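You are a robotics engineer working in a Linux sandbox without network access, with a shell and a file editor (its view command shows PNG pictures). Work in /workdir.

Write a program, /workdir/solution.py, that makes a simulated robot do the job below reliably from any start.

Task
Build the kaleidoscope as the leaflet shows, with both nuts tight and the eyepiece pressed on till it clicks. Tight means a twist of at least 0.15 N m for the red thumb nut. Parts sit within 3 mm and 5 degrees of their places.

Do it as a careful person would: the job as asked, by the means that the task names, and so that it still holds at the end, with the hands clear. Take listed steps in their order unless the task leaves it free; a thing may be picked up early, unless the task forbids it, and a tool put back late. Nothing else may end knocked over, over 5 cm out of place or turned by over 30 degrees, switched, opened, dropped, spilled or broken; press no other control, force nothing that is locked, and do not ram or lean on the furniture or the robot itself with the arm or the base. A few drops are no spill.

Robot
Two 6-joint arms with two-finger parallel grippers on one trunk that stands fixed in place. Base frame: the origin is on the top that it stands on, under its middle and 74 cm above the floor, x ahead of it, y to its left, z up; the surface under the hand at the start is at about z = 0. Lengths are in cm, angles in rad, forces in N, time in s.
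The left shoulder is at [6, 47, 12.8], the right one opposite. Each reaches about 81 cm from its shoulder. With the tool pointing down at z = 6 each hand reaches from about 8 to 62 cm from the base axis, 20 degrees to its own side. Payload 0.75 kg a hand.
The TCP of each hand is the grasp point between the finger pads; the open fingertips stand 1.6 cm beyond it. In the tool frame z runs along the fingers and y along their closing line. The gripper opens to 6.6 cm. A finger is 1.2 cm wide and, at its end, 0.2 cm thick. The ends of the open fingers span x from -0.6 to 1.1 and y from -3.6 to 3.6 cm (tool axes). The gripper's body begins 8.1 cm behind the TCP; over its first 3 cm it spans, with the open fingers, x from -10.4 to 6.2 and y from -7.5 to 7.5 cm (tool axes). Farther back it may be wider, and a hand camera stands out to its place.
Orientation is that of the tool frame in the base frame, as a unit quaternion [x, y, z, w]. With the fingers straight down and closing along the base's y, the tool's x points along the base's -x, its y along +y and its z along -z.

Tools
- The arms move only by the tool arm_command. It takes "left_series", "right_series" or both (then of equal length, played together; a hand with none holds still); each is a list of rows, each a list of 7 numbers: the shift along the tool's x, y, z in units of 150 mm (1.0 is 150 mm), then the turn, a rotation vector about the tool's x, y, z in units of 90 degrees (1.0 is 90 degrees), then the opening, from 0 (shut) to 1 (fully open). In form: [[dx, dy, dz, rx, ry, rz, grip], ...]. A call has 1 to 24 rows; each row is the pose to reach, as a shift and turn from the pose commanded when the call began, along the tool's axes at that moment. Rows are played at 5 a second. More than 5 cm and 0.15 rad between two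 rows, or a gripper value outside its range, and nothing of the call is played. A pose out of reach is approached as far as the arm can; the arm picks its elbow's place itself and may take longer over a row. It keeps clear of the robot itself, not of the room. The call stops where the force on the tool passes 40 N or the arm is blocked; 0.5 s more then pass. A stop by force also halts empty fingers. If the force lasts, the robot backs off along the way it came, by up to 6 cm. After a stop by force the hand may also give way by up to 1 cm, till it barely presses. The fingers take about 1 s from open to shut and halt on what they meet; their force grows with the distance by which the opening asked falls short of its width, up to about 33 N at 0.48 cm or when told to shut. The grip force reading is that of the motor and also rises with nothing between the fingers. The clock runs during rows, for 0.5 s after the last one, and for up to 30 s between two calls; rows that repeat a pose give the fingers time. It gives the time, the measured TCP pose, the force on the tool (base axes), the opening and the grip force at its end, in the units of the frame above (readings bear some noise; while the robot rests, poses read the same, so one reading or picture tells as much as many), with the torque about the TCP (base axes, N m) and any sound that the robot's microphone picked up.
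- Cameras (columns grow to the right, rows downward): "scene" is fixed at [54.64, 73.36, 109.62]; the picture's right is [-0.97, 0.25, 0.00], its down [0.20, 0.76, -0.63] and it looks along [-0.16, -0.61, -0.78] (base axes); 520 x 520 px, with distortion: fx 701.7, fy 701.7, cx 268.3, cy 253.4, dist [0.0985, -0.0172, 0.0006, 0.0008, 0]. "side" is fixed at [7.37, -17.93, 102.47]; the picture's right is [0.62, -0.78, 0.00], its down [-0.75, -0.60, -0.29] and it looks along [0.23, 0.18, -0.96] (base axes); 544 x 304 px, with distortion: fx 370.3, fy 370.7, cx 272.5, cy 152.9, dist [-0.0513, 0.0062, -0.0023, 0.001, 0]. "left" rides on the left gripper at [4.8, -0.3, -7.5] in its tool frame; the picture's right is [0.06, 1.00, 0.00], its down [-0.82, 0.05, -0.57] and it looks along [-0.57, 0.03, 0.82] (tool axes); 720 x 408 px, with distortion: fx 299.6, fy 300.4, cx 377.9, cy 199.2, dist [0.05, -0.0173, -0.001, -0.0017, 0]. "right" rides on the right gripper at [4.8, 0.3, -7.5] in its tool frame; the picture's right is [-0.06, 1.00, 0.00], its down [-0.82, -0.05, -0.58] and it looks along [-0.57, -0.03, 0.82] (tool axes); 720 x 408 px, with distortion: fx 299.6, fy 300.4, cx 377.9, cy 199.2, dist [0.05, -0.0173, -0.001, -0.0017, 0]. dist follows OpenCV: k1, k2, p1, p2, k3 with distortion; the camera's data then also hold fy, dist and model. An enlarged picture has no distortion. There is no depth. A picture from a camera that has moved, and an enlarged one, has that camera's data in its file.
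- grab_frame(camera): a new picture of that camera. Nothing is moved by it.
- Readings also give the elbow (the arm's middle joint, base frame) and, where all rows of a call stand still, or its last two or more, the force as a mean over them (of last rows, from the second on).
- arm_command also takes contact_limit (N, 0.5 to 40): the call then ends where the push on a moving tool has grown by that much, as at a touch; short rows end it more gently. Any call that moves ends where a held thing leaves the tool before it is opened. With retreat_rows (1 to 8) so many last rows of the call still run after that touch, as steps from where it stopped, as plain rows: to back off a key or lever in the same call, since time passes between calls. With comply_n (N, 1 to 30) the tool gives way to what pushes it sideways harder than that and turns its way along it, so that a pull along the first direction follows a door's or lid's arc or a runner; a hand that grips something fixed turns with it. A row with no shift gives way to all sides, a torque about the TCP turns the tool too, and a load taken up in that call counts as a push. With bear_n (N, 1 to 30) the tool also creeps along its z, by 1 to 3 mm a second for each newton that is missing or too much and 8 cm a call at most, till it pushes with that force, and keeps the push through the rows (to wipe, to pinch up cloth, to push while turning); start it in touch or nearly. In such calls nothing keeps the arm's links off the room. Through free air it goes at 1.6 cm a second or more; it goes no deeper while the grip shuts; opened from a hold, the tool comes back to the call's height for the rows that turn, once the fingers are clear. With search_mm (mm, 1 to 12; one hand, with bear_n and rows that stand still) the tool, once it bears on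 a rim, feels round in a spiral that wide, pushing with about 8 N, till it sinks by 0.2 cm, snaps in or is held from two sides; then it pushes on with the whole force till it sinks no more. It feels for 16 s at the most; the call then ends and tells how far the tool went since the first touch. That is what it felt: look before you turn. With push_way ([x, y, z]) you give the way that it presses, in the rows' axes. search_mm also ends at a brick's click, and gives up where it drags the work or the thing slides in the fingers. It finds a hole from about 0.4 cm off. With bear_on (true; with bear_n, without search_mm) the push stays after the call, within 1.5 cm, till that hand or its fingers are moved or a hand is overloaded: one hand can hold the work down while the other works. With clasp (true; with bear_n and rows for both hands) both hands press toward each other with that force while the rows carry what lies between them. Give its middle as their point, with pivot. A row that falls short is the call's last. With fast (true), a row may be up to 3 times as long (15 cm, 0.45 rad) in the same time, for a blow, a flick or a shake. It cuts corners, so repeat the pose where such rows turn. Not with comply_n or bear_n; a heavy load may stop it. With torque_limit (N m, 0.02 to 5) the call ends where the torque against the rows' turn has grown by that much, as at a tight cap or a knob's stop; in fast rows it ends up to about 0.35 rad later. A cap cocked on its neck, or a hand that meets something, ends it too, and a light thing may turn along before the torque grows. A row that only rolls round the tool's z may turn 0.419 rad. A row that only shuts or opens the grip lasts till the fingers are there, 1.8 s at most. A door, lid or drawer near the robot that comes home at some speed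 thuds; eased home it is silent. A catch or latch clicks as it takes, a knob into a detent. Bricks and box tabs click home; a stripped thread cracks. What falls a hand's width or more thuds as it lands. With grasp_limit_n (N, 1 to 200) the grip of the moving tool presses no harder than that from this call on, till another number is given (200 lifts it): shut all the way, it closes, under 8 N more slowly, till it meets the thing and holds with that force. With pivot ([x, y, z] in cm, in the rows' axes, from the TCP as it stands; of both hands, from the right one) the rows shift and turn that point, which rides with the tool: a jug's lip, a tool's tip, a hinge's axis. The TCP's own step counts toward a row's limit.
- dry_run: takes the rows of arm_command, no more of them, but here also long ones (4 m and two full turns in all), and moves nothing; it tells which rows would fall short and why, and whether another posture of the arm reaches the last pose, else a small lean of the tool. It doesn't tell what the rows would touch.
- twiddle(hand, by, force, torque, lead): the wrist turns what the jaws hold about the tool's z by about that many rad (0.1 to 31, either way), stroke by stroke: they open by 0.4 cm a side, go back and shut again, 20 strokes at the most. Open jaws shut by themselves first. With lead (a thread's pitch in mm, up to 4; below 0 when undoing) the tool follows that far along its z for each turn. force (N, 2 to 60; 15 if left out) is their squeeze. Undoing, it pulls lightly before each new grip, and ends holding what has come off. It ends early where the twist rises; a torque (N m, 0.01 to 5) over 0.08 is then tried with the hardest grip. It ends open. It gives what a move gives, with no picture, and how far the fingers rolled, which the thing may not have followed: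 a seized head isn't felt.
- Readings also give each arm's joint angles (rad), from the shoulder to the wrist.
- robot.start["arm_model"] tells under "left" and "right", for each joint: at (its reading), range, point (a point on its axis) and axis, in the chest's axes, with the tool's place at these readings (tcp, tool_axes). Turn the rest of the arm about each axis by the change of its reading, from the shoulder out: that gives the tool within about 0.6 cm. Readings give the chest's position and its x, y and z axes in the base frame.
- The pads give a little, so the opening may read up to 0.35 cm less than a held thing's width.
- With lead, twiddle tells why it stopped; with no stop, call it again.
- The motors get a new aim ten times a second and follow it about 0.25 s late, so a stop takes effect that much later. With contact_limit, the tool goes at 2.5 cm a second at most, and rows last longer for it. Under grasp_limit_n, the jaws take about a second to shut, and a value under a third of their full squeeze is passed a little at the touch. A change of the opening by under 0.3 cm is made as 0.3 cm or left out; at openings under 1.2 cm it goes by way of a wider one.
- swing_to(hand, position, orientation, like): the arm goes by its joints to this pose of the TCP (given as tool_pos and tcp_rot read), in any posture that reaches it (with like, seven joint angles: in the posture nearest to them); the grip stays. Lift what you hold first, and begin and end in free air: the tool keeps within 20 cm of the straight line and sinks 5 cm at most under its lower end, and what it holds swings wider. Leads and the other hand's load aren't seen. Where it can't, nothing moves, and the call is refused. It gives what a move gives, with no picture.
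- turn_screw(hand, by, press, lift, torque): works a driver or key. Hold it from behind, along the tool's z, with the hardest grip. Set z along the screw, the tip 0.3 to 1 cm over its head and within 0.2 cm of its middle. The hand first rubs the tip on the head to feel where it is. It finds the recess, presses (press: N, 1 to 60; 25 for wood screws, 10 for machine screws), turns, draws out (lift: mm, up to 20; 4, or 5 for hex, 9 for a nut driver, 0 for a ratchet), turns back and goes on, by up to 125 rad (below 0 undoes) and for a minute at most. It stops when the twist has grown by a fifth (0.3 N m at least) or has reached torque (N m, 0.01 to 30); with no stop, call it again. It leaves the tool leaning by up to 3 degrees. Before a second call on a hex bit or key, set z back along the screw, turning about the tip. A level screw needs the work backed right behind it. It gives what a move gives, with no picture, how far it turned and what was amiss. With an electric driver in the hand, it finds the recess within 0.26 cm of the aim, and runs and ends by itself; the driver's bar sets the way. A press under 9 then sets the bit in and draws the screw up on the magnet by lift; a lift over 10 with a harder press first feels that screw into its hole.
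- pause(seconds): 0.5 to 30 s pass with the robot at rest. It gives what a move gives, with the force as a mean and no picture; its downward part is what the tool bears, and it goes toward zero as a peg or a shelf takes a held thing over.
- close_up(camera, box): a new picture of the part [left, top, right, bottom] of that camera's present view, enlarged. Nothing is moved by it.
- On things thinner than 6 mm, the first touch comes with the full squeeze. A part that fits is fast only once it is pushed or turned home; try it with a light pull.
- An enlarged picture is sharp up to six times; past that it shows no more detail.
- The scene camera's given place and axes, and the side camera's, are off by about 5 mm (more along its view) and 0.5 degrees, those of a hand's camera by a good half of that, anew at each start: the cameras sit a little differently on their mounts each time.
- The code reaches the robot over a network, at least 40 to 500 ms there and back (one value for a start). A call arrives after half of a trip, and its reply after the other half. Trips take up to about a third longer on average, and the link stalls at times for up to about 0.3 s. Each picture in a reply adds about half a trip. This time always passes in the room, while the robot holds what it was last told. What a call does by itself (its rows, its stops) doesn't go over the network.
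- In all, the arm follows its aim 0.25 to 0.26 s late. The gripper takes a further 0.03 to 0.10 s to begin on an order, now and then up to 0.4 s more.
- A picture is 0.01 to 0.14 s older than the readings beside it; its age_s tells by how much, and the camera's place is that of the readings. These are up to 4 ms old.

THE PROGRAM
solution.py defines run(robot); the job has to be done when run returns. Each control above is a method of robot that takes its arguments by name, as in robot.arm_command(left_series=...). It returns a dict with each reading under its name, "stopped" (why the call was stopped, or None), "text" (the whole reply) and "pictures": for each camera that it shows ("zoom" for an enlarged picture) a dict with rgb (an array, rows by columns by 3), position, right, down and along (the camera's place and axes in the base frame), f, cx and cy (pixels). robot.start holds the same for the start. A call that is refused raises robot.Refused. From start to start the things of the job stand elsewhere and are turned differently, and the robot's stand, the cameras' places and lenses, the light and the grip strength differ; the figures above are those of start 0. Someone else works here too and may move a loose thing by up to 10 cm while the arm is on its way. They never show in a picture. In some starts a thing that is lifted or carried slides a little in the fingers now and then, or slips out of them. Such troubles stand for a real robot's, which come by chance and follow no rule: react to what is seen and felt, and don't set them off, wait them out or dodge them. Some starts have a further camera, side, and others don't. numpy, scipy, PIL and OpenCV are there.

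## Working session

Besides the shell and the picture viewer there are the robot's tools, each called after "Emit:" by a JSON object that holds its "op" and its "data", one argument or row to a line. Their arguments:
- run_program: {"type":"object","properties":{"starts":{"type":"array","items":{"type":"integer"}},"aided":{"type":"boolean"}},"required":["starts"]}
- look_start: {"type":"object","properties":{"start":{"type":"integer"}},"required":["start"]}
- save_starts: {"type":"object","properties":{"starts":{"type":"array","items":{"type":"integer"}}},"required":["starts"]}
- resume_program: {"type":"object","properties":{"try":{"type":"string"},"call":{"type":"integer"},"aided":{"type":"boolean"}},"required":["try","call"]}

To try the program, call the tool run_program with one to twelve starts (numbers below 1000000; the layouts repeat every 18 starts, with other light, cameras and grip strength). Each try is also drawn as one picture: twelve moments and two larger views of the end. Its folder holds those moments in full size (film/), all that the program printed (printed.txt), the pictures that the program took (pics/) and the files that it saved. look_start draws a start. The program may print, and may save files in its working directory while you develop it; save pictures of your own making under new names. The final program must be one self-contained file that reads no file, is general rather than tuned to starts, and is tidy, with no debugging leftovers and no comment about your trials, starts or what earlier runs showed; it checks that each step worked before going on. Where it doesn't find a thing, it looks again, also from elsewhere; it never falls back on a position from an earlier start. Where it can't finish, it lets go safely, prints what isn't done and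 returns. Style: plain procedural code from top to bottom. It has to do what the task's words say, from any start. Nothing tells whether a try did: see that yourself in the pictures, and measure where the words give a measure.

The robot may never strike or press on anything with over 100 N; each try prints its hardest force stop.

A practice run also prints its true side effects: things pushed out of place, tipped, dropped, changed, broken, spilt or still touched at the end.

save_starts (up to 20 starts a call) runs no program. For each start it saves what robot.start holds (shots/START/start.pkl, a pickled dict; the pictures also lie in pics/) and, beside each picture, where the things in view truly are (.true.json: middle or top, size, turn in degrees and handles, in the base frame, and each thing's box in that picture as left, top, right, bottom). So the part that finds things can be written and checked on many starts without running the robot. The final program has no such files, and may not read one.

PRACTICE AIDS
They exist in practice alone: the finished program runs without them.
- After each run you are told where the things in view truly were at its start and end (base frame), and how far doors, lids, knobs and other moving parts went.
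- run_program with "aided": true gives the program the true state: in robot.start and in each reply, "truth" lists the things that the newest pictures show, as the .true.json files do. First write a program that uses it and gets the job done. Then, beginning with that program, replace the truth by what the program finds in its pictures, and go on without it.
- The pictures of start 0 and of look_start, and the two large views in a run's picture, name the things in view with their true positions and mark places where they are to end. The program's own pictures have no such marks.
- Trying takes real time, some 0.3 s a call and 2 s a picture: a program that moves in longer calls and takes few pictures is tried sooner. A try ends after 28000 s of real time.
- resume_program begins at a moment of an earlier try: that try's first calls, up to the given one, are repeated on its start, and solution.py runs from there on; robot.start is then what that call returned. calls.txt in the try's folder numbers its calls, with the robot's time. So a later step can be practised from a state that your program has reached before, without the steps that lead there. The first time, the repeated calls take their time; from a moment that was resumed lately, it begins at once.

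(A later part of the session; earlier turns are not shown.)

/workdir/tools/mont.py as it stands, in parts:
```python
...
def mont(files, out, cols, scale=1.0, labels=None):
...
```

```bash
cd /workdir; cat src/*.py
```

```text
"""Builds the kaleidoscope in the order of its leaflet.

Every part has a small solid model whose edges are fitted to the pictures. The hand that works and
the hand that watches are fitted together with the parts, so each move is a measured difference.
Lengths are in cm, angles in rad, poses are 4 x 4 matrices in the base frame.
"""
from types import SimpleNamespace

import cv2
import numpy as np
from scipy.spatial import ConvexHull
from scipy.spatial.transform import Rotation

HANDS = ("left", "right")
UP = np.array([0.0, 0.0, 1.0])
DEG = np.pi / 180


# ---------------------------------------------------------------- geometry

def unit(v):
    v = np.asarray(v, float)
    return v / np.maximum(np.linalg.norm(v, axis=-1, keepdims=True), 1e-12)


def size(v):
    return float(np.linalg.norm(v))


def turn(rotvec):
    return cv2.Rodrigues(np.asarray(rotvec, float))[0]


def turn_of(R):
    return Rotation.from_matrix(R).as_rotvec()


def turn_between(a, b):
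    """The least turn that takes direction a to direction b."""
    axis = np.cross(unit(a), unit(b))
    angle = np.arctan2(size(axis), unit(a) @ unit(b))
    if size(axis) < 1e-9:
        axis = np.cross(a, [0.6, 0.8, 0.0])
    return turn(unit(axis) * angle)


def frame(R=None, p=(0, 0, 0)):
    T = np.eye(4)
    if R is not None:
        T[:3, :3] = R
    T[:3, 3] = p
    return T


def inv(T):
    return frame(T[:3, :3].T, -T[:3, :3].T @ T[:3, 3])


def apply(T, points):
    return np.asarray(points, float) @ T[:3, :3].T + T[:3, 3]


def shifted(T, shift):
    return frame(T[:3, :3], T[:3, 3] + shift)


def small_pose(v):
    return frame(turn(v[:3]), v[3:])


def pose_error(T):
    return np.concatenate([turn_of(T[:3, :3]), T[:3, 3]])


def cross_matrix(v):
    return np.array([[0, -v[2], v[1]], [v[2], 0, -v[0]], [-v[1], v[0], 0]])


def adjoint(T):
    A = np.zeros((6, 6))
    A[:3, :3] = A[3:, 3:] = T[:3, :3]
    A[3:, :3] = cross_matrix(T[:3, 3]) @ T[:3, :3]
    return A


def lean_of(T):
    return float(np.arccos(np.clip(T[2, 2], -1, 1)))


def heading_of(v):
    return float(np.arctan2(v[1], v[0]))


def tool_turn(heading, tilt=0.0):
    """Fingers down, the hand camera looking along the heading, the fingers leaning that way by tilt."""
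    return turn(UP * heading) @ turn([0, -tilt, 0]) @ np.diag([-1.0, 1.0, -1.0])


def blend(A, B, share):
    R = turn(turn_of(B[:3, :3] @ A[:3, :3].T) * share) @ A[:3, :3]
    return frame(R, A[:3, 3] + (B[:3, 3] - A[:3, 3]) * share)


# ---------------------------------------------------------------- solid models

def new_shape():
    """edges: rows of point, tangent, both face normals, spacing, stuff; solids: convex sets of planes."""
    return SimpleNamespace(edges=np.zeros((0, 14)), cones=[], solids=[], cloud=np.zeros((0, 3)))


def add_edges(shape, points, tangent, normal_a, normal_b, spacing, stuff):
    rows = np.zeros((len(points), 14))
    rows[:, 0:3], rows[:, 3:6], rows[:, 6:9], rows[:, 9:12] = points, tangent, normal_a, normal_b
    rows[:, 12], rows[:, 13] = spacing, stuff
    shape.edges = np.vstack([shape.edges, rows])


def add_line(shape, a, b, normal_a, normal_b, stuff):
    a, b = np.asarray(a, float), np.asarray(b, float)
    count = int(min(size(b - a) / 0.07, 110)) + 2
    shares = (np.arange(count)[:, None] + 0.5) / count
    add_edges(shape, a + (b - a) * shares, unit(b - a), unit(normal_a), unit(normal_b), size(b - a) / count, stuff)


def add_circle(shape, radius, z, normal_a, normal_b, stuff, at=(0, 0)):
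    """The face normals are given as (outward, upward)."""
    count = int(min(radius * 80, 200)) + 8
    angle = np.arange(count) * 2 * np.pi / count
    out = np.stack([np.cos(angle), np.sin(angle), 0 * angle], 1)
    a, b = unit(normal_a), unit(normal_b)
    add_edges(shape, out * radius + [*at, z], np.cross(UP, out), out * a[0] + UP * a[1], out * b[0] + UP * b[1],
              2 * np.pi * radius / count, stuff)


def add_solid(shape, corners):
    planes = np.unique(ConvexHull(corners).equations.round(5), axis=0)
    middle = (corners.min(0) + corners.max(0)) / 2
    shape.solids.append(SimpleNamespace(planes=planes, corners=corners, middle=middle,
                                        radius=np.linalg.norm(corners - middle, axis=1).max()))


def box_corners(low, high):
    return np.array([[x, y, z] for x in (low[0], high[0]) for y in (low[1], high[1]) for z in (low[2], high[2])], float)


def ring_points(radius, z, count, at=(0, 0)):
    angle = np.arange(count) * 2 * np.pi / count
    return np.stack([at[0] + radius * np.cos(angle), at[1] + radius * np.sin(angle), z + 0 * angle], 1)


def add_box(shape, low, high, stuff, floor=True):
    bounds = np.array([low, high], float)
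    axes = np.eye(3)
    for k in range(3):
        i, j = (k + 1) % 3, (k + 2) % 3
        for side_i in (0, 1):
            for side_j in (0, 1):
                ends = bounds.copy()
                ends[:, i], ends[:, j] = bounds[side_i, i], bounds[side_j, j]
                if stuff is not None and (floor or ends[:, 2].max() > low[2]):
                    add_line(shape, *ends, axes[i] * (2 * side_i - 1), axes[j] * (2 * side_j - 1), stuff)
    add_solid(shape, box_corners(low, high))
    grid = np.stack(np.meshgrid(*[np.linspace(a, b, int((b - a) / 0.7) + 2) for a, b in bounds.T]), -1).reshape(-1, 3)
    on_face = (np.abs(grid[:, None] - bounds) < 1e-9).any((1, 2))
    shape.cloud = np.vstack([shape.cloud, grid[on_face]])


def add_lathe(shape, profile, stuff, at=(0, 0), unseen=()):
    """A solid of revolution; the profile (radius, z) runs from below, up the outside and in again."""
    profile = np.array(profile, float)
    steps = np.diff(profile, axis=0)
    normals = unit(np.stack([steps[:, 1], -steps[:, 0]], 1))
    for k in range(1, len(profile) - 1):
        convex = steps[k - 1, 0] * steps[k, 1] - steps[k - 1, 1] * steps[k, 0] > 1e-9
        if convex and stuff is not None and k not in unseen:
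            add_circle(shape, *profile[k], normals[k - 1], normals[k], stuff, at)
    for (r0, z0), (r1, z1) in zip(profile, profile[1:]):
        if z1 > z0:
            add_solid(shape, np.vstack([ring_points(r0, z0, 16, at), ring_points(r1, z1, 16, at)]))
            if stuff is not None and z1 - z0 > 0.15:
                shape.cones.append((*at, r0, z0, r1, z1, stuff))
        for share in np.linspace(0, 1, int(np.hypot(r1 - r0, z1 - z0) / 0.6) + 1, endpoint=False):
            radius = r0 + (r1 - r0) * share
            shape.cloud = np.vstack([shape.cloud, ring_points(radius, z0 + (z1 - z0) * share, int(radius * 12) + 3, at)])


def cone_outlines(shape, eye):
    """Edge rows for the outlines that the round faces have from this eye (in the shape's own frame)."""
    outlines = new_shape()
    for x, y, r0, z0, r1, z1, stuff in shape.cones:
        outward, upward = unit([z1 - z0, r0 - r1])
        across = np.hypot(eye[0] - x, eye[1] - y)
        cosine = (r0 - upward / outward * (eye[2] - z0)) / max(across, 1e-6)
        if abs(cosine) < 0.97:
            for sign in (-1, 1):
                angle = np.arctan2(eye[1] - y, eye[0] - x) + sign * np.arccos(cosine)
                out = np.array([np.cos(angle), np.sin(angle), 0])
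                a, b = out * r0 + [x, y, z0], out * r1 + [x, y, z1]
                normal, to_eye = out * outward + UP * upward, unit(eye - a)
                add_line(outlines, a, b, normal + 0.3 * to_eye, normal - 0.3 * to_eye, stuff)
    return outlines.edges


def hidden(points, eye, bodies):
    """Which points lie behind one of the (shape, pose) bodies."""
    rays = eye - points
    starts = points + unit(rays) * 0.25
    result = np.zeros(len(points), bool)
    for shape, T in bodies:
        back = inv(T)
        start, end = apply(back, starts), apply(back, eye)
        way = end - start
        length = np.maximum((way * way).sum(1), 1e-9)
        for solid in shape.solids:
            share = np.clip(((solid.middle - start) * way).sum(1) / length, 0, 1)
            near = ~result & (((start + way * share[:, None] - solid.middle) ** 2).sum(1) < solid.radius ** 2)
            if near.any():
                at_start = start[near] @ solid.planes[:, :3].T + solid.planes[:, 3] + 0.015
                at_end = solid.planes[:, :3] @ end + solid.planes[:, 3] + 0.015
                crossing = at_start / np.where(np.abs(at_start - at_end) < 1e-9, 1e-9, at_start - at_end)
                enter = np.where(at_start > 0, np.where(at_end > 0, 2.0, crossing), 0.0).max(1)
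                leave = np.where((at_start <= 0) & (at_end > 0), crossing, 1.0).min(1)
                result[near] = enter < leave
    return result

DARK, WALNUT, BRASS, RED, BLUE, ORANGE, PALE, ANY = range(8)
PIXEL_SHIFT = 0.25
TIP, FULL_GAP, BOARD_TOP = 1.55, 6.61, 1.0


def hand_shape(gap):
    """The gripper in its tool frame, with the finger edges that its own camera sees."""
    shape = new_shape()
    for side in (-1, 1):
        def corner(back, near, outer):
            return [0.91 + 0.195 * back if near else -0.11 - 0.355 * back,
                    side * (gap / 2 + (0.11 + 0.44 * back if outer else 0.097 * back)), TIP - back]
        inner, outer, near, far = [0, -side, -0.1], [0, side, 0.44], [1, 0, 0.2], [-1, 0, 0.36]
        add_line(shape, corner(0, 1, 0), corner(0, 0, 0), inner, UP, DARK)
        add_line(shape, corner(0, 1, 1), corner(3.3, 1, 1), near, outer, DARK)
        add_line(shape, corner(0, 0, 0), corner(4.5, 0, 0), far, inner, DARK)
        add_line(shape, corner(0, 1, 0), corner(3, 1, 0), near, inner, DARK)
        wedge = [corner(back, n, o) for back in (0, 5) for n in (0, 1) for o in (0, 1)]
        add_solid(shape, np.array(wedge + [corner(7, 0, 0), [-2.6, side * (gap / 2 + 2.35), TIP - 7]]))
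        root = [[x, side * (gap / 2 + y), z] for x, z in ((2.0, -3.7), (2.55, -4.9), (2.5, -5.6), (2.25, -8.2), (-2.2, -8.2), (-2.9, -5.6))
                for y in (0.097 * (TIP - z), 2.35)]
        add_solid(shape, np.array(root))
    add_solid(shape, box_corners([-2.3, -7.5, -10.8], [2.3, 7.5, -8.0]))
    add_solid(shape, box_corners([-3.2, -3.6, -22], [3.2, 3.6, -10.8]))
    add_solid(shape, np.array([[x, y, z] for y in (-2.4, 2.4) for x, z in ((-9.4, -10), (-10.7, -12.5), (-7.5, -14.5), (-3, -14), (-3, -12))]))
    return shape


def foot_shape():
    shape = new_shape()
    add_box(shape, [-9.8, -6.5, 0.28], [9.8, 6.5, 2.6], WALNUT)
    add_circle(shape, 1.96, 2.6, [0, 1], [-1, 0], WALNUT, (0.2, 0))
    add_lathe(shape, [(0.29, 2.6), (0.29, 9.24), (0.19, 9.34), (0, 9.34)], BRASS, (-4.02, 0), unseen=(1,))
    add_lathe(shape, [(1.6, 2.6), (1.6, 3.01), (1.09, 3.31), (1.09, 8.83)], BRASS, (6.8, 0))
    add_box(shape, [2.81, -1.385, 8.83], [8.27, 1.385, 9.2], BRASS)
    add_box(shape, [6.227, -0.573, 9.2], [7.373, 0.573, 10.4], BRASS, floor=False)
    add_lathe(shape, [(0.3, 10.4), (0.3, 11.47), (0.2, 11.57), (0, 11.57)], BRASS, (6.8, 0), unseen=(1,))
    return shape


def lathe_shape(profile, stuff, unseen=()):
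    shape = new_shape()
    add_lathe(shape, profile, stuff, unseen=unseen)
    return shape


def wheel_shape(stuff):
    shape = lathe_shape([(0, 0), (5.68, 0), (5.68, 0.38), (5.62, 0.45), (1.0, 0.45)], stuff, unseen=(1, 2))
    add_lathe(shape, [(1.0, 0.45), (1.0, 2.0), (0.4, 2.0), (0.33, 1.9)], BRASS)
    add_circle(shape, 1.0, 0.45, [0, 1], [1, 0], BRASS)
    return shape


def mirror_shape():
    shape = lathe_shape([(0, 0), (1.8, 0), (1.9, 0.1), (1.9, 1.78), (1.8, 1.9), (0, 1.9)], BRASS, unseen=(1,))
    add_circle(shape, 1.65, 1.9, [0, 1], [0, 1], ANY)
    return shape


def arm_shape():
    shape = new_shape()
    add_box(shape, [-5.6, -2.6, 0.03], [5.6, 2.6, 1.39], WALNUT)
    add_circle(shape, 1.85, 1.39, [0, 1], [-1, 0], ANY, (-3.0, 0))
    for quarter in range(4):
        R = turn_z(quarter * np.pi / 2)
        add_line(shape, R @ [0.64, -0.64, 1.39] + [3.6, 0, 0], R @ [0.64, 0.64, 1.39] + [3.6, 0, 0], UP, -R[:, 0], ANY)
    return shape


def prism_shape():
    shape = lathe_shape([(0, 9.9), (1.43, 9.9), (1.43, 11.25), (0, 11.25)], DARK)
    add_lathe(shape, [(0, 0), (1.43, 0), (1.43, 1.35), (0, 1.35)], DARK)
    corners = ring_points(1.42, 0, 3)
    for a, b, c in zip(corners, np.roll(corners, -1, 0), np.roll(corners, -2, 0)):
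        add_line(shape, a + UP * 1.35, a + UP * 9.9, -c, -b, ANY)
        add_line(shape, a + UP * 11.78, b + UP * 11.78, UP, -c, ANY)
    add_solid(shape, np.vstack([corners, corners + UP * 11.78]))
    shape.cloud = np.vstack([shape.cloud] + [ring_points(1.42, z, 6) for z in np.arange(1.8, 12, 0.7)])
    return shape


def ring_shape(outer, inner):
    shape = lathe_shape([(0, 0), (outer, 0), (outer, 2.2), (inner, 2.2), (inner, 0.5)], PALE)
    shape.solids = []
    rims = [ring_points(radius, z, 10) for radius in (outer, inner) for z in (0, 2.2)]
    for k in range(10):
        add_solid(shape, np.vstack([rim[[k, k - 1]] for rim in rims]))
    shape.cloud = shape.cloud[np.hypot(*shape.cloud[:, :2].T) > inner - 0.01]
    return shape


def part_shapes():
    nut = lathe_shape([(0, 0), (0.7, 0), (0.7, 0.55), (1.2, 0.55), (1.2, 1.58), (1.085, 1.8), (0, 1.8)], RED)
    return {
        "foot": foot_shape(), "mirror": mirror_shape(), "arm": arm_shape(), "prism": prism_shape(),
        "blue wheel": wheel_shape(BLUE), "orange wheel": wheel_shape(ORANGE), "axle nut": nut, "post nut": nut,
        "spacer": lathe_shape([(0.33, 0.08), (0.41, 0), (0.9, 0), (0.9, 1.8), (0.41, 1.8), (0.33, 1.72)], DARK),
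        "eyepiece": lathe_shape([(0, 0), (2.15, 0), (2.15, 1.6), (1.8, 2.3), (0.45, 2.3), (0.45, 2.0)], DARK),
        "tube": lathe_shape([(0, 0), (1.66, 0), (1.77, 0.1), (1.77, 3.2), (2.19, 3.2), (2.19, 3.8), (1.79, 3.8), (1.79, 10.8),
                             (1.6, 10.8), (1.5, 10.6)], BRASS, unseen=(1,)),
        "prism ring": ring_shape(2.4, 1.59), "tube ring": ring_shape(2.75, 1.95)}


# ---------------------------------------------------------------- fitting models to pictures

def make_view(picture, holder, mount):
    """An undistorted picture whose camera sits at mount in the frame of the body named holder."""
    rgb, f, cx, cy = picture["rgb"], picture["f"], picture["cx"], picture["cy"]
    height, width = rgb.shape[:2]
    if "dist" in picture:
        given = np.array([[f, 0, cx], [0, picture.get("fy", f), cy], [0, 0, 1]])
        plain = np.array([[f, 0, cx], [0, f, cy], [0, 0, 1]])
        maps = cv2.initUndistortRectifyMap(given, np.asarray(picture["dist"], float), None, plain, (width, height), cv2.CV_32FC1)
        rgb = cv2.remap(rgb, *maps, cv2.INTER_CUBIC, borderMode=cv2.BORDER_REPLICATE)
    image = cv2.GaussianBlur(rgb.astype(np.float32), (0, 0), 0.7)
    return SimpleNamespace(image=image, f=f, centre=np.array([cx, cy]) - PIXEL_SHIFT, width=width, height=height,
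                           holder=holder, mount=mount)


def project(view, in_camera):
    return in_camera[..., :2] / np.maximum(in_camera[..., 2:], 0.1) * view.f + view.centre


def edge_samples(view, name, poses, shapes, pitch):
    """The edge points of a body that this view shows, about pitch pixels apart."""
< truncated lines 351-484 >
....astype(int) + reach + 3
    low, high = pixels.min(0) - reach - 2, pixels.max(0) + reach + 3
    image, pixels = image[low[1]:high[1], low[0]:high[0]], pixels - low
    level = cv2.blur(image.mean(2), (3, 3)) + 40
    slope_x, slope_y = cv2.Sobel(image, -1, 1, 0) / 4, cv2.Sobel(image, -1, 0, 1) / 4
    xx, xy, yy = [(a * b).sum(2) / level ** 2 for a, b in ((slope_x, slope_x), (slope_x, slope_y), (slope_y, slope_y))]
    directions = np.round(np.arctan2(samples.normal[:, 1], samples.normal[:, 0]) * 8 / np.pi).astype(int) % 16
    score, weights, maps = np.zeros((2 * reach + 1,) * 2), np.where(samples.outline, 1, 0.4), {}
    alike = {stuff: 0.3 + 0.7 * likeness(image, stuff) for stuff in set(samples.stuff)}
    for (x, y), direction, stuff, weight in zip(pixels, directions, samples.stuff, weights):
        if (direction, stuff) not in maps:
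            c, s = np.cos(direction * np.pi / 8), np.sin(direction * np.pi / 8)
            across = c * c * xx + 2 * c * s * xy + s * s * yy
            merit = across / (across + 3 * (xx + yy - across) + 0.2 ** 2)
            merit = merit * np.roll(alike[stuff], (round(2 * s), round(2 * c)), (0, 1))
            maps[direction, stuff] = cv2.GaussianBlur(cv2.dilate(merit.astype(np.float32), np.ones((3, 3))), (0, 0), 0.8)
        score += weight * maps[direction, stuff][y - reach:y + reach + 1, x - reach:x + reach + 1]
    rows, columns = np.mgrid[-reach:reach + 1, -reach:reach + 1]
    score *= (1 - 0.12 * (rows ** 2 + columns ** 2) / reach ** 2) / weights.sum()
    best = score.argmax()
    return camera[:3, :2] @ np.array([columns.flat[best], rows.flat[best]]) * step / scale, float(score.flat[best])


# ---------------------------------------------------------------- the arms

def turn_z(a):
    c, s = np.cos(a), np.sin(a)
    return np.array([[c, -s, 0], [s, c, 0], [0, 0, 1]])


def turn_y(a):
    c, s = np.cos(a), np.sin(a)
    return np.array([[c, 0, s], [0, 1, 0], [-s, 0, c]])


def joints_for(arm, T):
    """Waist, shoulder, elbow, forearm roll, wrist pitch and wrist roll for a tool pose, elbow up."""
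    to_wrist = T[:3, 3] - T[:3, 2] * arm.lengths[2] - arm.shoulder
    upper, fore = arm.lengths[:2]
    bend = np.arccos(np.clip((to_wrist @ to_wrist - upper ** 2 - fore ** 2) / (2 * upper * fore), -1, 1))
    waist = heading_of(to_wrist)
    pitch = np.arctan2(size(to_wrist[:2]), to_wrist[2]) - np.arctan2(fore * np.sin(bend), upper + fore * np.cos(bend))
    W = (turn_z(waist) @ turn_y(pitch + bend)).T @ T[:3, :3]
    return np.array([waist, pitch, bend, np.arctan2(W[1, 2], W[0, 2]), np.arccos(np.clip(W[2, 2], -1, 1)), np.arctan2(W[2, 1], -W[2, 0])])


def links_at(arm, q):
    """The elbow, the wrist, the six joint axes and the tool pose."""
    waist = turn_z(q[0])
    fore = waist @ turn_y(q[1] + q[2])
    rolled = fore @ turn_z(q[3])
    R = rolled @ turn_y(q[4]) @ turn_z(q[5])
    elbow = arm.shoulder + (waist @ turn_y(q[1]))[:, 2] * arm.lengths[0]
    wrist = elbow + fore[:, 2] * arm.lengths[1]
    axes = np.array([UP, waist[:, 1], waist[:, 1], fore[:, 2], rolled[:, 1], R[:, 2]])
    return elbow, wrist, axes, frame(R, wrist + R[:, 2] * arm.lengths[2])


def new_arm(start, hand):
    model = start["arm_model"][hand]
    chest = frame(np.array(start["chest axes"]).T, start["chest position"])
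    points = apply(chest, np.array(model["point"])[[1, 3, 5]].tolist() + [model["tcp"]])
    arm = SimpleNamespace(hand=hand, shoulder=points[0], lengths=np.linalg.norm(np.diff(points, axis=0), axis=1))
    q = joints_for(arm, frame(chest[:3, :3] @ np.array(model["tool_axes"]).T, points[3]))
    moving = [0, 1, 3, 4, 5, 6]
    signs = np.sign((links_at(arm, q)[2] * (np.array(model["axis"])[moving] @ chest[:3, :3].T)).sum(1))
    arm.limits = np.sort(q[:, None] + signs[:, None] * (np.array(model["range"]) - np.array(model["at"])[:, None])[moving], axis=1)
    return arm


def joint_slopes(arm, q):
    """How the tool turns and shifts, in its own axes, with each joint."""
    elbow, wrist, axes, T = links_at(arm, q)
    pivots = np.array([arm.shoulder, arm.shoulder, elbow, wrist, wrist, wrist])
    return np.vstack([T[:3, :3].T @ axes.T, T[:3, :3].T @ np.cross(axes, T[:3, 3] - pivots).T])


def joint_loads(arm, q):
    """The torque (N m) that the arm's own weight puts on each joint."""
    elbow, wrist, axes, T = links_at(arm, q)
    pivots = np.array([arm.shoulder, arm.shoulder, elbow, wrist, wrist, wrist])
    weights = 0.01 * np.array([[7.8, 7.2, 7.8]] * 2 + [[0, 7.2, 7.8]] + [[0, 0, 7.8]] * 3)
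    middles = np.array([(arm.shoulder + 2 * elbow) / 3, elbow + 0.55 * (wrist - elbow), apply(T, [-1, 0, -11])])
    levers = weights @ middles - weights.sum(1)[:, None] * pivots
    return axes[:, 1] * levers[:, 0] - axes[:, 0] * levers[:, 1]


def sag_and_play(arm, q):
    """Where each joint rests against its command, and how far friction lets it stay to either side of that."""
    loads = joint_loads(arm, q)
    sag = np.array([0, 0.33, 0, 0, -0.1, 0]) + np.array([0, 0.095, 0.118, 1.0, 1.3, 0]) * loads
    play = np.array([0.14, 0, 0, 0.12, 0.16, 0.13]) + np.array([0, 0.105, 0.085, 0, 0, 0]) * np.abs(loads)
    return sag * DEG, play * DEG


def joint_errors(arm, q):
    return arm.errors[:6] + np.array([0, 0.01, 0.18, -0.4, -0.3, 0]) * DEG * joint_loads(arm, q)


def true_pose(arm, q):
    """Where the tool truly is at these joint readings. The errors are those of joints, tool and shoulder."""
    T = shifted(links_at(arm, q + joint_errors(arm, q))[3], -arm.shoulder)
    return shifted(small_pose(arm.errors[12:]) @ T @ small_pose(arm.errors[6:12]), arm.shoulder)


def readings_for(arm, T):
    T = inv(small_pose(arm.errors[12:])) @ shifted(T, -arm.shoulder) @ inv(small_pose(arm.errors[6:12]))
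    q = joints_for(arm, shifted(T, arm.shoulder))
    return q - joint_errors(arm, q)


# ---------------------------------------------------------------- moving

def read_pose(reply, hand):
    return frame(Rotation.from_quat(reply[hand + "_tcp_rot"]).as_matrix(), reply[hand + "_tool_pos"])


def set_reading(job, hand, T):
    arm = job.arms[hand]
    arm.joints = joints_for(arm, T)
    job.poses[hand] = true_pose(arm, arm.joints)
    if arm.load:
        job.poses[arm.load] = job.poses[hand] @ arm.load_pose


def take_readings(job, reply):
    for hand, arm in job.arms.items():
        set_reading(job, hand, read_pose(reply, hand))
        if reply[hand + "_finger_gap"] != arm.gap:
            arm.gap = reply[hand + "_finger_gap"]
            job.shapes[hand] = hand_shape(arm.gap)
    return reply


def send(job, hand, commands, **options):
    """Plays these commanded poses, and keeps track of the pose that is commanded afterwards."""
    arm = job.arms[hand]
    steps = [pose_error(inv(arm.command) @ T) for T in commands]
    rows = [[*(step[3:] / 15).tolist(), *(step[:3] / (np.pi / 2)).tolist(), arm.opening / FULL_GAP] for step in steps]
    reply = take_readings(job, job.robot.arm_command(**{hand + "_series": rows}, **options))
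    reading = read_pose(reply, hand)
    if "is now the measured one" in (reply["stopped"] or ""):
        arm.command = reading
    elif reply["stopped"]:
        line = [blend(A, B, share) for A, B in zip([arm.command] + commands, commands) for share in np.linspace(0, 1, 30)]
        arm.command = min(line, key=lambda T: size(T[:3, 3] - reading[:3, 3]))
    else:
        arm.command = commands[-1]
    return reply


def follow(job, hand, path, **options):
    """Takes the joints along a path of readings. Each command leads its joint by the sag and the play."""
    arm = job.arms[hand]
    commands, before = [arm.command], arm.joints
    for q in path:
        sag, play = sag_and_play(arm, q)
        lead = play * np.clip((q - before) / (0.12 * DEG), -1, 1) - sag - arm.drift
        for aim in ([before, q] if len(commands) == 1 and len(path) > 1 else [q]):
            goal, last = links_at(arm, aim + lead)[3], commands[-1]
            step = pose_error(inv(last) @ goal)
            count = int(max(size(step[3:]) / 4.8, size(step[:3]) / 0.145)) + 1
            commands += [blend(last, goal, (k + 1) / count) for k in range(count)]
        before = q
    commands.append(commands[-1])
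    for first in range(1, len(commands), 24):
        reply = send(job, hand, commands[first:first + 24], **options)
        if reply["stopped"]:
            break
    return reply


def straight(arm, A, B, stride):
    step = pose_error(inv(A) @ B)
    count = int(max(size(step[3:]) / stride, size(step[:3]) / (0.04 * stride))) + 1
    return [readings_for(arm, blend(A, B, (k + 1) / count)) for k in range(count)]


def glide(job, hand, goal, stride=1.5, **options):
    return follow(job, hand, straight(job.arms[hand], job.poses[hand], goal, stride), **options)


def settle(job, hand, goal, within=0.08, point=(0, 0, 0)):
    """Corrects the tool, in free air, till this point of it is where the goal pose wants it."""
    arm = job.arms[hand]
    for _ in range(5):
        miss = apply(job.poses[hand], point) - apply(goal, point)
        if size(miss * [1, 1, 0.5]) < within and size(turn_of(goal[:3, :3].T @ job.poses[hand][:3, :3])) < DEG:
            break
        before = arm.joints
        if size(miss) > 0.9 or glide(job, hand, goal)["stopped"]:
            return False
        sag, play = sag_and_play(arm, arm.joints)
        rest = joints_for(arm, arm.command) + sag + arm.drift
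        arm.drift = np.clip(arm.drift + 0.35 * (arm.joints - np.clip(before, rest - play, rest + play)), -1.5 * DEG, 1.5 * DEG)
    return size(apply(job.poses[hand], point) - apply(goal, point)) < 0.3


def set_opening(job, hand, opening, **options):
    arm = job.arms[hand]
    arm.opening = float(np.clip(opening, 0, FULL_GAP))
    return send(job, hand, [arm.command], **options)


def swing(job, hand, goal):
    """Goes to a pose by the joints; this also makes the commanded pose known again."""
    arm = job.arms[hand]
    q = readings_for(arm, goal)
    command = links_at(arm, q - sag_and_play(arm, q)[0])[3]
    take_readings(job, job.robot.swing_to(hand=hand, position=command[:3, 3].tolist(),
                                          orientation=Rotation.from_matrix(command[:3, :3]).as_quat().tolist()))
    arm.command, arm.drift = command, np.zeros(6)


# ---------------------------------------------------------------- pictures

def camera_pose(picture):
    u, _, vt = np.linalg.svd(np.stack([picture["right"], picture["down"], picture["along"]], 1))
    return frame(u @ vt, picture["position"])


def view_of(job, camera, picture):
    if camera in HANDS:
        set_reading(job, camera, camera_pose(picture) @ inv(job.arms[camera].read_mount))
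    return make_view(picture, camera, job.mounts[camera])


def full_view(job, camera):
    return view_of(job, camera, job.robot.grab_frame(camera=camera)["pictures"][camera])


def raw_pixels(job, camera, points):
    """Where points lie in a camera's own, distorted picture."""
    lens = job.robot.start["pictures"][camera]
    in_camera = apply(inv(job.poses[camera] @ job.mounts[camera]), points)
    rays = np.clip(in_camera[:, :2] / np.maximum(in_camera[:, 2:], 0.1), -1.3, 1.3)
    k1, k2 = lens.get("dist", (0, 0))[:2]
    square = (rays ** 2).sum(1, keepdims=True)
    return rays * (1 + k1 * square + k2 * square ** 2) * lens["f"] + [lens["cx"], lens["cy"]]


def close_view(job, camera, points, margin=1.0):
    """An enlarged picture that holds these points, with a margin (cm) round them."""
    limit = np.array(job.robot.start["pictures"][camera]["rgb"].shape[1::-1])
    pixels = np.clip(raw_pixels(job, camera, (np.asarray(points)[:, None] + box_corners([-margin] * 3, [margin] * 3)).reshape(-1, 3)), 0, limit)
    half = limit * np.clip((np.ptp(pixels, axis=0) / limit).max(), 1 / 6, 1) / 2
    middle = np.clip((pixels.min(0) + pixels.max(0)) / 2, half, limit - half)
    box = np.concatenate([middle - half, middle + half]).round().astype(int).tolist()
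    return view_of(job, camera, job.robot.close_up(camera=camera, box=box)["pictures"]["zoom"])


def looking_pose(job, hand, target, heading, elevation, distance, roll=0.0):
    """The tool pose from which the hand's camera has the target in the middle of its picture."""
    along = turn_z(heading) @ [np.cos(elevation), 0, -np.sin(elevation)]
    right = turn_z(heading) @ [0, 1, 0]
    R = np.stack([right, np.cross(along, right), along], 1) @ turn_z(roll)
    return frame(R, target - along * distance) @ inv(job.mounts[hand])


# ---------------------------------------------------------------- calibration

def fit_mount(job, hand):
    """Finds where the hand's camera truly sits, from the edges of its own fingers."""
    view = full_view(job, hand)
    view.holder, view.mount = "camera", np.eye(4)
    poses, shapes = {"camera": job.mounts[hand], hand: np.eye(4)}, {hand: job.shapes[hand]}
    ties = [tie("camera", None, job.mounts[hand], 0.35 * DEG, [0.2, 0.2, 0.4])]
    poses["camera"] = shifted(poses["camera"], -best_shift(view, hand, poses, shapes, 0.8)[0])
    fit = adjust(poses, shapes, [(view, hand)], ties)
    if match(fit, hand)[0] > 0.5:
        job.mounts[hand] = fit.poses["camera"]
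    return match(fit, hand)[0]


def calibration_slopes(job, hand, q):
    """How a sighting of the foot changes with both arms' errors and with the foot's pose."""
    arm, slopes, first = job.arms[hand], np.zeros((6, 42)), 18 * HANDS.index(hand)
    back = inv(true_pose(arm, q))
    slopes[:, first:first + 18] = np.hstack([joint_slopes(arm, q), np.eye(6), adjoint(back @ frame(None, arm.shoulder))])
    slopes[:, 36:] = -adjoint(back @ job.poses["foot"])
    return slopes


def calibrate(job, records):
    """Fits the arms' errors and the foot's pose to sightings of it; gives the normal matrix and the misfits."""
    prior = np.array(2 * ([3 * DEG] * 6 + [0.25 * DEG] * 3 + [0.08] * 3 + [0.3 * DEG] * 3 + [0.3, 0.3, 0.2])
                     + [0.01 * DEG] * 2 + [1, 10, 10, 0.01]) ** -2.0
    misfits = np.zeros(len(records))
    for _ in range(5):
        foot = job.poses["foot"]
        level = frame(turn_z(heading_of(foot[:3, 0])), [*foot[:2, 3], BOARD_TOP])
        normal = np.diag(prior)
        right = -prior * np.concatenate([job.arms[hand].errors for hand in HANDS] + [pose_error(inv(level) @ foot)])
        for k, (hand, q, hand_in_foot, weight) in enumerate(records):
            slopes = calibration_slopes(job, hand, q)
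            error = pose_error(inv(true_pose(job.arms[hand], q)) @ foot @ hand_in_foot)
            misfits[k] = np.sqrt(error @ weight @ error)
            normal += slopes.T @ weight @ slopes
            right += slopes.T @ weight @ error
        step = np.linalg.solve(normal, right)
        job.arms["left"].errors += step[:18]
        job.arms["right"].errors += step[18:36]
        job.poses["foot"] = foot @ small_pose(step[36:])
    for hand, arm in job.arms.items():
        job.poses[hand] = true_pose(arm, arm.joints)
    return normal, misfits
```

```bash
cd /workdir; cut -c1-330 runs/015_start29/printed.txt; ls runs/015_start29
```

```text
VARIANT 1
mount left 0.8952834324204807 [ 0.001  0.001 -0.004  0.147 -0.011 -0.112]
mount right 0.8984553811264235 [-0.002 -0.001 -0.    -0.092  0.352 -0.039]
misfits [1.4 0.8 1.4 0.8 1.2 1.1 0.8 0.9 1.1 1.2]
foot [-0.     0.    -0.004  0.262  0.105  0.   ]
left [ 1.75 -0.32 -0.03 -4.43 -0.31  0.31 -0.01 -0.19  0.  ] [-0.04 -0.06 -0.06] [ 0.16 -0.17  0.  ] [-0.02  0.09  0.01]
right [ 0.3  -0.23 -0.91 -1.19  0.2  -3.28 -0.33 -0.04 -0.02] [ 0.03 -0.04 -0.06] [-0.39  0.18 -0.04] [ 0.02 -0.09 -0.04]
  arm refine [ 0.86 33.1 ] [0.05 0.   0.  ]
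  arm shut err mm [-1.1 -0.4 -0.6] deg [-0.  -0.2  0.2] F [-0.7, -0.2, 0.1] T [0.07, -0.18, 0.01] gap 5.07 grip 32.9 stop None
  arm in hand [ 0.89 33.42] [-0.4 -0.1 -0.2] [ 0.07  0.12 -0.06] sd [0.004 0.002 0.001 0.009 0.004 0.009]
   truth arm ([41.1, -12.3, 5.5], -88.0, 0, [4.7, 6.2]) mine [ 41.17 -12.28   5.47] lean 0.4 foot ([29.9, 0.5, 6.8], -88.0)
  arm in hand [ 0.74 33.42] [-0.1  0.1  0. ] [-0.01 -0.    0.01] sd [0.004 0.002 0.001 0.009 0.004 0.011]
  foot look [ 0.84 25.15] [ 0.03 -0.18 -0.09] [0.07 0.04 0.02] sd [0.059 0.007 0.019]
  hover err mm [-0.3  0.8 -2.1] deg [-0.   0.1 -0. ] 2 err mm [-0.4 -0.  -0.9] deg [-0.1  0.2 -0. ] [0.04 0.14 0.01 0.   0.05 0.02] F [1.2, 2.9, -1.4] T [-0.05, -0.01, 0.03
  lower 0.7 err mm [0.1 0.1 2.8] deg [-0.  -0.1 -0. ] F [0.2, 0.1, 4.1] T [-0.22, -0.01, -0.02] gap 5.07 grip 33.2 stop None []
  lower 0.2 err mm [ 0.2 -0.1 -0.7] deg [-0.  -0.1 -0.1] F [0.2, 0.4, 1.6] T [-0.13, 0.11, -0.01] gap 5.07 grip 32.6 stop None []
  lower -0.3 err mm [ 0.5 -0.3  2.7] deg [ 0.1 -0.2 -0.1] F [1.2, 2.0, 11.2] T [-0.13, 0.25, 0.07] gap 5.07 grip 32.8 stop None []
   truth arm ([30.0, -2.7, 10.9], -89.0, 1, [10.2, 11.7]) mine [30.09 -2.76 10.89] lean 0.1 foot ([29.9, 0.5, 6.8], -88.0)
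  opened err mm [-0.4 -0.4 -3. ] deg [-0. -0. -0.]
  retreat err mm [-0.9 -0.4 -0.1] deg [0.  0.  0.2]
  resync err mm [-0.3 -0.4  0.7] deg [0.  0.  0.2]
   truth arm ([30.0, -2.7, 10.9], -89.0, 0, [10.2, 11.6]) mine [30.09 -2.76 10.89] lean 0.1 foot ([29.9, 0.5, 6.8], -88.0)
  post nut refine [ 0.77 13.35] [-0.19 -0.08  0.02]
  post nut shut err mm [ 0.7 -0.7  0.3] deg [-0.1 -0.3  0.2] F [-0.7, 0.1, 0.4] T [0.13, 0.05, 0.05] gap 2.28 grip 33.1 stop None
  post nut in hand [ 0.76 13.18] [0.3 0.2 0. ] [ 0.06  0.04 -0.11] sd [0.008 0.008 0.052 0.014 0.015 0.021]
   truth post nut ([16.8, 17.7, 5.7], 168.0, 0, [4.9, 6.6]) mine [16.64 17.61  5.83] lean 0.7 foot ([29.9, 0.5, 6.8], -88.0)
  post nut in hand [ 0.77 13.32] [-0.3 -0.   0. ] [ 0.    0.01 -0.01] sd [0.008 0.008 0.052 0.014 0.014 0.021]
  foot look [ 0.83 12.69] [ 0.09 -0.02 -0.01] [-0.27 -0.02 -0.08] sd [0.039 0.021 0.057]
  hover err mm [-10.5  18.9 -13.3] deg [-0.2  0.4  0. ] 0 err mm [-10.5  18.9 -13.3] deg [-0.2  0.4  0. ] [ 0.16 -0.16  0.02 -0.02  0.08  0.01] F [-0.1, 0.4, 6.6] T [0.24, 0.03, 0.0] g
  lower 0.7 err mm [-10.1  17.6  -3.6] deg [ 0.  -0.5 -0.2] F [-0.9, 1.1, 0.6] T [-0.08, 0.05, -0.02] gap 2.28 grip 32.8 stop None []
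  lower 0.4 err mm [-9.4 15.5 -4.4] deg [ 0.1 -0.9 -0.1] F [2.2, -4.4, 12.1] T [0.17, 0.02, 0.01] gap 2.28 grip 33.0 stop None []
   truth post nut ([29.3, -5.0, 12.5], -180.0, 0, [11.6, 13.4]) mine [29.22 -4.8  12.5 ] lean 1.0 foot ([29.9, 0.5, 6.8], -88.0)
  twiddle {'by': 10, 'lead': 1.0, 'force': 30, 'torque': 0.25} 173.4 [27.83 -4.85 13.67] 2.72 F [3.3, -10.0, 5.8] T [0.1, 0.03, 0.03] gap 2.28 grip 33.0 stop the arm has ['fingers rolled: 2.967', 'strokes: 7', 'stopped: the arm has no room for the strokes']
   truth post nut ([28.2, -5.0, 12.5], 28.0, 0, [11.6, 13.4]) mine [27.87 -4.68 12.46] lean 0.5 foot ([29.8, 0.0, 6.8], -87.0)
  twiddle {'by': 10, 'lead': 1.0, 'force': 30, 'torque': 0.25} 200.8 [27.97 -4.56 13.73] 2.55 F [2.7, -5.1, 0.6] T [-0.06, -0.06, 0.02] gap 2.28 grip 32.2 stop the arm h ['fingers rolled: 0.105', 'strokes: 3', 'stopped: the arm has no room for the strokes']
   truth post nut ([28.2, -4.8, 12.6], 24.0, 0, [11.7, 13.4]) mine [27.99 -4.39 12.52] lean 1.0 foot ([29.8, 0.0, 6.8], -87.0)
  twiddle {'by': 10, 'lead': 1.0, 'force': 30, 'torque': 0.25} 238.8 [27.07 -4.91 13.17] 2.03 F [2.6, -9.9, 7.2] T [0.13, 0.02, 0.07] gap 2.61 grip 32.9 stop the arm has ['fingers rolled: 1.1', 'strokes: 4', 'stopped: the arm has no room for the strokes']
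   truth post nut ([26.9, -4.6, 12.2], -40.0, 37, [10.5, 13.9]) mine [27.04 -4.81 11.97] lean 0.2 foot ([29.8, 0.0, 6.8], -87.0)
  twiddle {'by': 10, 'lead': 1.0, 'force': 30, 'torque': 0.25} 255.4 [25.32 -5.41 12.78] 2.0 F [1.4, -4.9, 1.0] T [0.07, 0.08, -0.01] gap 0.0 grip 26.2 stop the grip sh ['fingers rolled: 0.0', 'strokes: 0', 'stopped: the grip shut on nothing']
   truth post nut ([26.9, -4.6, 12.2], -40.0, 37, [10.5, 13.9]) mine [25.29 -5.32 11.58] lean 0.2 foot ([29.8, 0.0, 6.8], -87.0)
  opened err mm [0.4 1.2 0.4] deg [-0.3 -0.2  0. ]
  retreat err mm [ -4.7  14.1 -11.7] deg [ 0.1 -0.9  0.1]
  resync err mm [-5.1 14.6 -4. ] deg [ 0.1  0.1 -0.1]
   truth post nut ([26.9, -4.6, 12.2], -40.0, 37, [10.5, 13.9]) mine [25.21 -5.4  11.55] lean 0.2 foot ([29.8, 0.0, 6.8], -87.0)
  tube refine [ 0.79 34.19] [ 0.07 -0.05  0.13]
  tube shut err mm [-0.  -0.   0.6] deg [-0.1 -0.1 -0.3] F [-1.7, -0.4, 0.7] T [-0.05, -0.02, 0.0] gap 3.48 grip 32.5 stop None
  tube in hand [ 0.81 35.61] [ 0.1 -0.1 -0.1] [-0.02 -0.02  0.03] sd [0.001 0.001 0.048 0.011 0.01  0.007]
   truth tube ([45.8, -28.7, 6.4], -15.0, 0, [1.0, 11.8]) mine [ 45.84 -28.69  10.38] lean 0.5 foot ([29.8, 0.0, 6.8], -87.0)
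  tube in hand [ 0.26 21.78] [ 1.4 -0.4 -1.5] [-0.26 -0.26  0.5 ] sd [0.003 0.004 0.048 0.023 0.022 0.033]
  foot look [0.52 7.92] [-0.16  0.03 -0.9 ] [ 0.08 -0.22 -0.03] sd [0.079 0.071 0.096]
  hover err mm [1.  0.8 5.9] deg [ 0.7 -1.  -0.4] 5 err mm [ 1.4 -0.6 -0.1] deg [0.4 0.1 0. ] [ 0.3  -0.33 -0.15 -0.79 -0.36  0.2 ] F [-0.5, -4.5, -1.3] T [0.14, -0.02, 0.0
  lower 2.85 err mm [ 1.1 -0.2  1.7] deg [0.3 0.  0. ] F [3.4, 6.2, 1.9] T [-0.15, 0.05, 0.01] gap 0.0 grip 26.0 stop None []
  search 8 4 moved [-0.21 -0.1  -6.91] [ 1.2 -0.3  0.8] dt 12.7 F [0.3, 1.0, 0.7] T [-0.13, 0.03, 0.02] gap 0.0 grip 25.5 stop None ["right joints allow a turn about the tool's z of: [2.967, -2.967]"]
  seat err mm [ -1.   -1.2 -38.9] deg [-0.3 -1.2 -0.6]
   truth tube ([45.8, -28.7, 6.4], -15.0, 0, [1.0, 11.8]) mine [29.88  0.26  9.94] lean 1.1 foot ([29.8, 0.0, 6.8], -87.0)
  opened err mm [-0.1  0.2 -0.4] deg [-0.   0.  -0.1]
  retreat err mm [ 0.7  0.6 -6.3] deg [-0.1  0.5  0.1]
  resync err mm [ 0.8  0.6 -5.9] deg [0.  0.3 0.2]
   truth tube ([45.8, -28.7, 6.4], -15.0, 0, [1.0, 11.8]) mine [29.88  0.26  9.94] lean 1.1 foot ([29.8, 0.0, 6.8], -87.0)
  prism refine [ 0.76 23.9 ] [-0.07  0.28  0.09]
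  prism shut err mm [-0.7 -0.2 -0.8] deg [0.3 0.2 0.3] F [0.5, -0.3, 0.0] T [-0.04, -0.1, 0.02] gap 2.76 grip 33.2 stop None
  prism in hand [ 0.75 27.23] [ 0.1 -0.8  0.1] [-0.03 -0.07  0.02] sd [0.004 0.003 0.003 0.029 0.038 0.011]
   truth prism ([41.2, 8.8, 6.9], -88.0, 0, [1.0, 12.8]) mine [41.01  9.18 10.5 ] lean 0.5 foot ([29.8, 0.0, 6.8], -87.0)
  prism in hand [ 0.68 27.17] [ 0.2  0.2 -0.2] [ 0.03 -0.03 -0.02] sd [0.004 0.003 0.004 0.031 0.04  0.011]
  foot look [0. 0.] [0. 0. 0.] [0. 0. 0.] sd [0.4 0.4 0.1]
  hover err mm [ 1.6  0.8 -2.3] deg [-0.5  0.2 -0.2] 5 err mm [-0.3  0.4  0.1] deg [0.1 0.2 0. ] [-0.06  0.2   0.07 -0.24 -0.34  0.21] F [-1.7, 3.2, -3.5] T [-0.07, -0.04, -0.
  lower 10.15 err mm [ 1.2 -0.2  0.2] deg [-0.1  0.1  0.2] F [2.8, -5.3, 2.3] T [0.09, 0.08, -0.01] gap 2.76 grip 33.2 stop None []
  search 5 4 moved [-0.05  0.44 -7.85] [-0.4  0.2  1.3] dt 12.7 F [1.5, -2.9, 0.2] T [-0.05, 0.08, -0.04] gap 2.76 grip 33.4 stop None ["left joints allow a turn about the tool's z of: [2.967, -2.967]"]
  seat err mm [ 0.7  4.2 23.1] deg [-0.7 -0.2 -1. ]
   truth prism ([41.2, 8.8, 6.9], -88.0, 0, [1.0, 12.8]) mine [30.02  0.68 16.83] lean 0.4 foot ([29.8, 0.0, 6.8], -87.0)
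  opened err mm [-0.2  0.4 -0.2] deg [-0.   0.2  0. ]
  retreat err mm [-0.   1.9  2.4] deg [-0.2 -0.2  0.1]
  resync err mm [0.1 1.9 2.8] deg [-0.1 -0.2 -0. ]
   truth prism ([41.2, 8.8, 6.9], -88.0, 0, [1.0, 12.8]) mine [30.02  0.68 16.83] lean 0.4 foot ([29.8, 0.0, 6.8], -87.0)
  eyepiece refine [ 0.41 25.44] [-0.09  0.21 -0.2 ]
  eyepiece shut err mm [0.2 0.1 0.2] deg [ 0.1 -0.   0.2] F [3.4, -1.5, 0.7] T [0.0, 0.18, 0.02] gap 4.17 grip 32.9 stop None
  eyepiece in hand [ 0.83 23.66] [-0.3 -0.4  0.2] [ 0.22  0.03 -0.39] sd [0.004 0.003 0.051 0.008 0.005 0.009]
   truth eyepiece ([43.0, 30.1, 2.2], -22.0, 0, [1.0, 3.3]) mine [42.65 30.45  6.01] lean 0.2 foot ([29.8, 0.0, 6.8], -87.0)
  eyepiece in hand [ 0.77 23.97] [ 0.2 -0.  -0.1] [-0.   -0.01  0.  ] sd [0.004 0.004 0.051 0.009 0.006 0.009]
  foot look [ 0.84 12.18] [ 0.01 -0.12  1.92] [ 0.31 -0.09  0.06] sd [0.067 0.027 0.066]
  hover err mm [ 1.5 -0.5 -1.6] deg [-0.  -0.  -0.2] 3 err mm [-0.1 -0.3  0.9] deg [-0.1 -0.2  0. ] [-0.02 -0.03 -0.02  0.02 -0.08  0.05] F [-0.4, 0.6, -0.2] T [0.06, 0.09, -0.02
  lower 1.5 err mm [ 0.4 -1.3 -2.1] deg [-0.2  0.1 -0. ] F [5.3, -10.2, 2.7] T [0.1, -0.01, 0.02] gap 4.17 grip 32.8 stop None []
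  lower 1.0 err mm [-0.1 -0.9 -1.9] deg [-0.1  0.1 -0. ] F [4.9, -9.9, 2.9] T [0.14, -0.03, 0.0] gap 4.17 grip 33.1 stop None []
  lower 0.5 err mm [ 0.1 -0.9 -2.1] deg [-0.1  0.1 -0.1] F [4.5, -10.0, 2.8] T [0.1, 0.03, -0.02] gap 4.17 grip 32.7 stop None []
  lower 0 err mm [-0.2 -0.8 -0.8] deg [ 0.1  0.3 -0.1] F [4.3, -9.2, 3.1] T [0.11, -0.01, 0.01] gap 4.17 grip 32.9 stop None []
   truth eyepiece ([43.0, 30.1, 2.2], -22.0, 0, [1.0, 3.3]) mine [29.92  0.21 19.49] lean 0.2 foot ([29.8, 0.0, 6.8], -87.0)
  search 25 3 moved [-0.28 -0.07 -5.06] [-4.  -0.9  0.7] dt 422.2 F [-0.7, 2.3, 5.5] T [0.02, 0.05, -0.03] gap 4.11 grip 30.7 stop stopp ["left joints allow a turn about the tool's z of: [2.967, -2.967]", 'the left tool went since the first touch: [-0.24, -0.18, -1.43]', 'stopped in row 1 (left hand): it sank and bears again, or
   truth eyepiece ([43.0, 30.1, 2.2], -22.0, 0, [1.0, 3.3]) mine [29.65  0.07 14.41] lean 4.0 foot ([29.8, 0.0, 6.8], -87.0)
  opened err mm [ 0.3 -0.4  0.2] deg [-0.1 -0.1 -0.1]
  retreat err mm [-0.   1.8 -3.2] deg [-0.2  0.7 -0.3]
  resync err mm [-0.1  0.8 -1.7] deg [-0.   0.5  0. ]
   truth eyepiece ([43.0, 30.1, 2.2], -22.0, 0, [1.0, 3.3]) mine [29.65  0.07 14.41] lean 4.0 foot ([29.8, 0.0, 6.8], -87.0)
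calls.txt
film
film.png
p01_arm.jpg
p02_arm_held.jpg
p03_arm_held2.jpg
p04_foot.jpg
p05_arm_end.jpg
p06_post nut.jpg
p07_post nut_held.jpg
p08_post nut_held2.jpg
p09_foot.jpg
p10_tw.jpg
p11_tw.jpg
p12_tw.jpg
p13_tw.jpg
p14_post nut_end.jpg
p15_tube.jpg
p16_tube_held.jpg
p17_tube_held2.jpg
p18_foot.jpg
p19_tube_end.jpg
p20_prism.jpg
p21_prism_held.jpg
p22_prism_held2.jpg
p23_foot.jpg
p24_prism_end.jpg
p25_eyepiece.jpg
p26_eyepiece_held.jpg
p27_eyepiece_held2.jpg
p28_foot.jpg
p29_eyepiece_end.jpg
pics
pics.pkl
printed.txt
solution.py
```

```bash
cd /workdir; cat tools/mont.py tools/dev.py; cd runs/015_start29; ../../py -c "
from dev import *
import glob
fs=sorted(glob.glob('p*.jpg'))
mont(fs[13:29],'/tmp/m.png',4,0.5)
"; tail -5 calls.txt; ls film
```

```text
import sys, numpy as np
from PIL import Image, ImageDraw
def mont(files, out, cols, scale=1.0, labels=None):
    ims=[Image.open(f).convert('RGB') if isinstance(f,str) else Image.fromarray(f) for f in files]
    ims=[i.resize((int(i.width*scale),int(i.height*scale)),Image.LANCZOS) for i in ims]
    w=max(i.width for i in ims); h=max(i.height for i in ims)
    rows=(len(ims)+cols-1)//cols
    M=Image.new('RGB',(w*cols,h*rows))
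    d=ImageDraw.Draw(M)
    for k,i in enumerate(ims):
        M.paste(i,((k%cols)*w,(k//cols)*h))
        t=labels[k] if labels else (files[k][-28:] if isinstance(files[k],str) else str(k))
        d.text(((k%cols)*w+3,(k//cols)*h+3),t,fill=(255,0,255))
    M.save(out)
if __name__=='__main__':
    mont(sys.argv[4:],sys.argv[1],int(sys.argv[2]),float(sys.argv[3]))
import sys,pickle,glob,json,time
sys.path.insert(0,'/workdir/tools')
from mont import mont
def load(g,*names):
    for n in names:
        for f in sorted(glob.glob(f'/workdir/src/{n}*.py')): exec(compile(open(f).read(),f,'exec'),g)
    import numpy as np, cv2
    np.set_printoptions(precision=3,suppress=True,linewidth=170)
    def cam_of(p):
        R=np.stack([p['right'],p['down'],p['along']],1); u,_,vt=np.linalg.svd(R)
        return g['frame'](u@vt,p['position'])
    def draw(view,poses,shapes,names=None,fit=None,gamma=0.8,up=1):
        im=(255*(np.clip(view.image,0,255)/255)**gamma).astype(np.uint8)
        if up>1: im=cv2.resize(im,None,fx=up,fy=up,interpolation=cv2.INTER_CUBIC)
        for n in names or []:
            s=g['edge_samples'](view,n,poses,shapes,5)
            for p in s.pixels: cv2.circle(im,tuple(int(x) for x in np.round(((p+.5)*up-.5)*16)),10,(0,255,255),-1,cv2.LINE_AA,4)
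        if fit:
            for s in fit.groups:
                if s.view is view:
                    px=g['project'](view,g['apply'](g['inv'](fit.poses[view.holder]@view.mount)@fit.poses[s.name],s.points))
                    for p,w in zip(px,s.support): cv2.circle(im,tuple(int(x) for x in np.round(((p+.5)*up-.5)*16)),12,(0,255,0) if w>.5 else (255,0,255),-1,cv2.LINE_AA,4)
        return im
    g.update(cam_of=cam_of,draw=draw)
219 425.9 s arm_command
220 426.9 s swing_to
221 427.1 s grab_frame
222 427.4 s grab_frame
223 427.6 s grab_frame
00_0s.png
01_61s.png
02_94s.png
03_123s.png
04_174s.png
05_256s.png
06_319s.png
07_346s.png
08_375s.png
09_395s.png
10_423s.png
11_428s.pngTraceback (most recent call last):
  File "<string>", line 5, in <module>
    mont(fs[13:29],'/tmp/m.png',4,0.5)
    ~~~~^^^^^^^^^^^^^^^^^^^^^^^^^^^^^^
  File "/workdir/tools/mont.py", line 6, in mont
    w=max(i.width for i in ims); h=max(i.height for i in ims)
ValueError: max() iterable argument is empty
```

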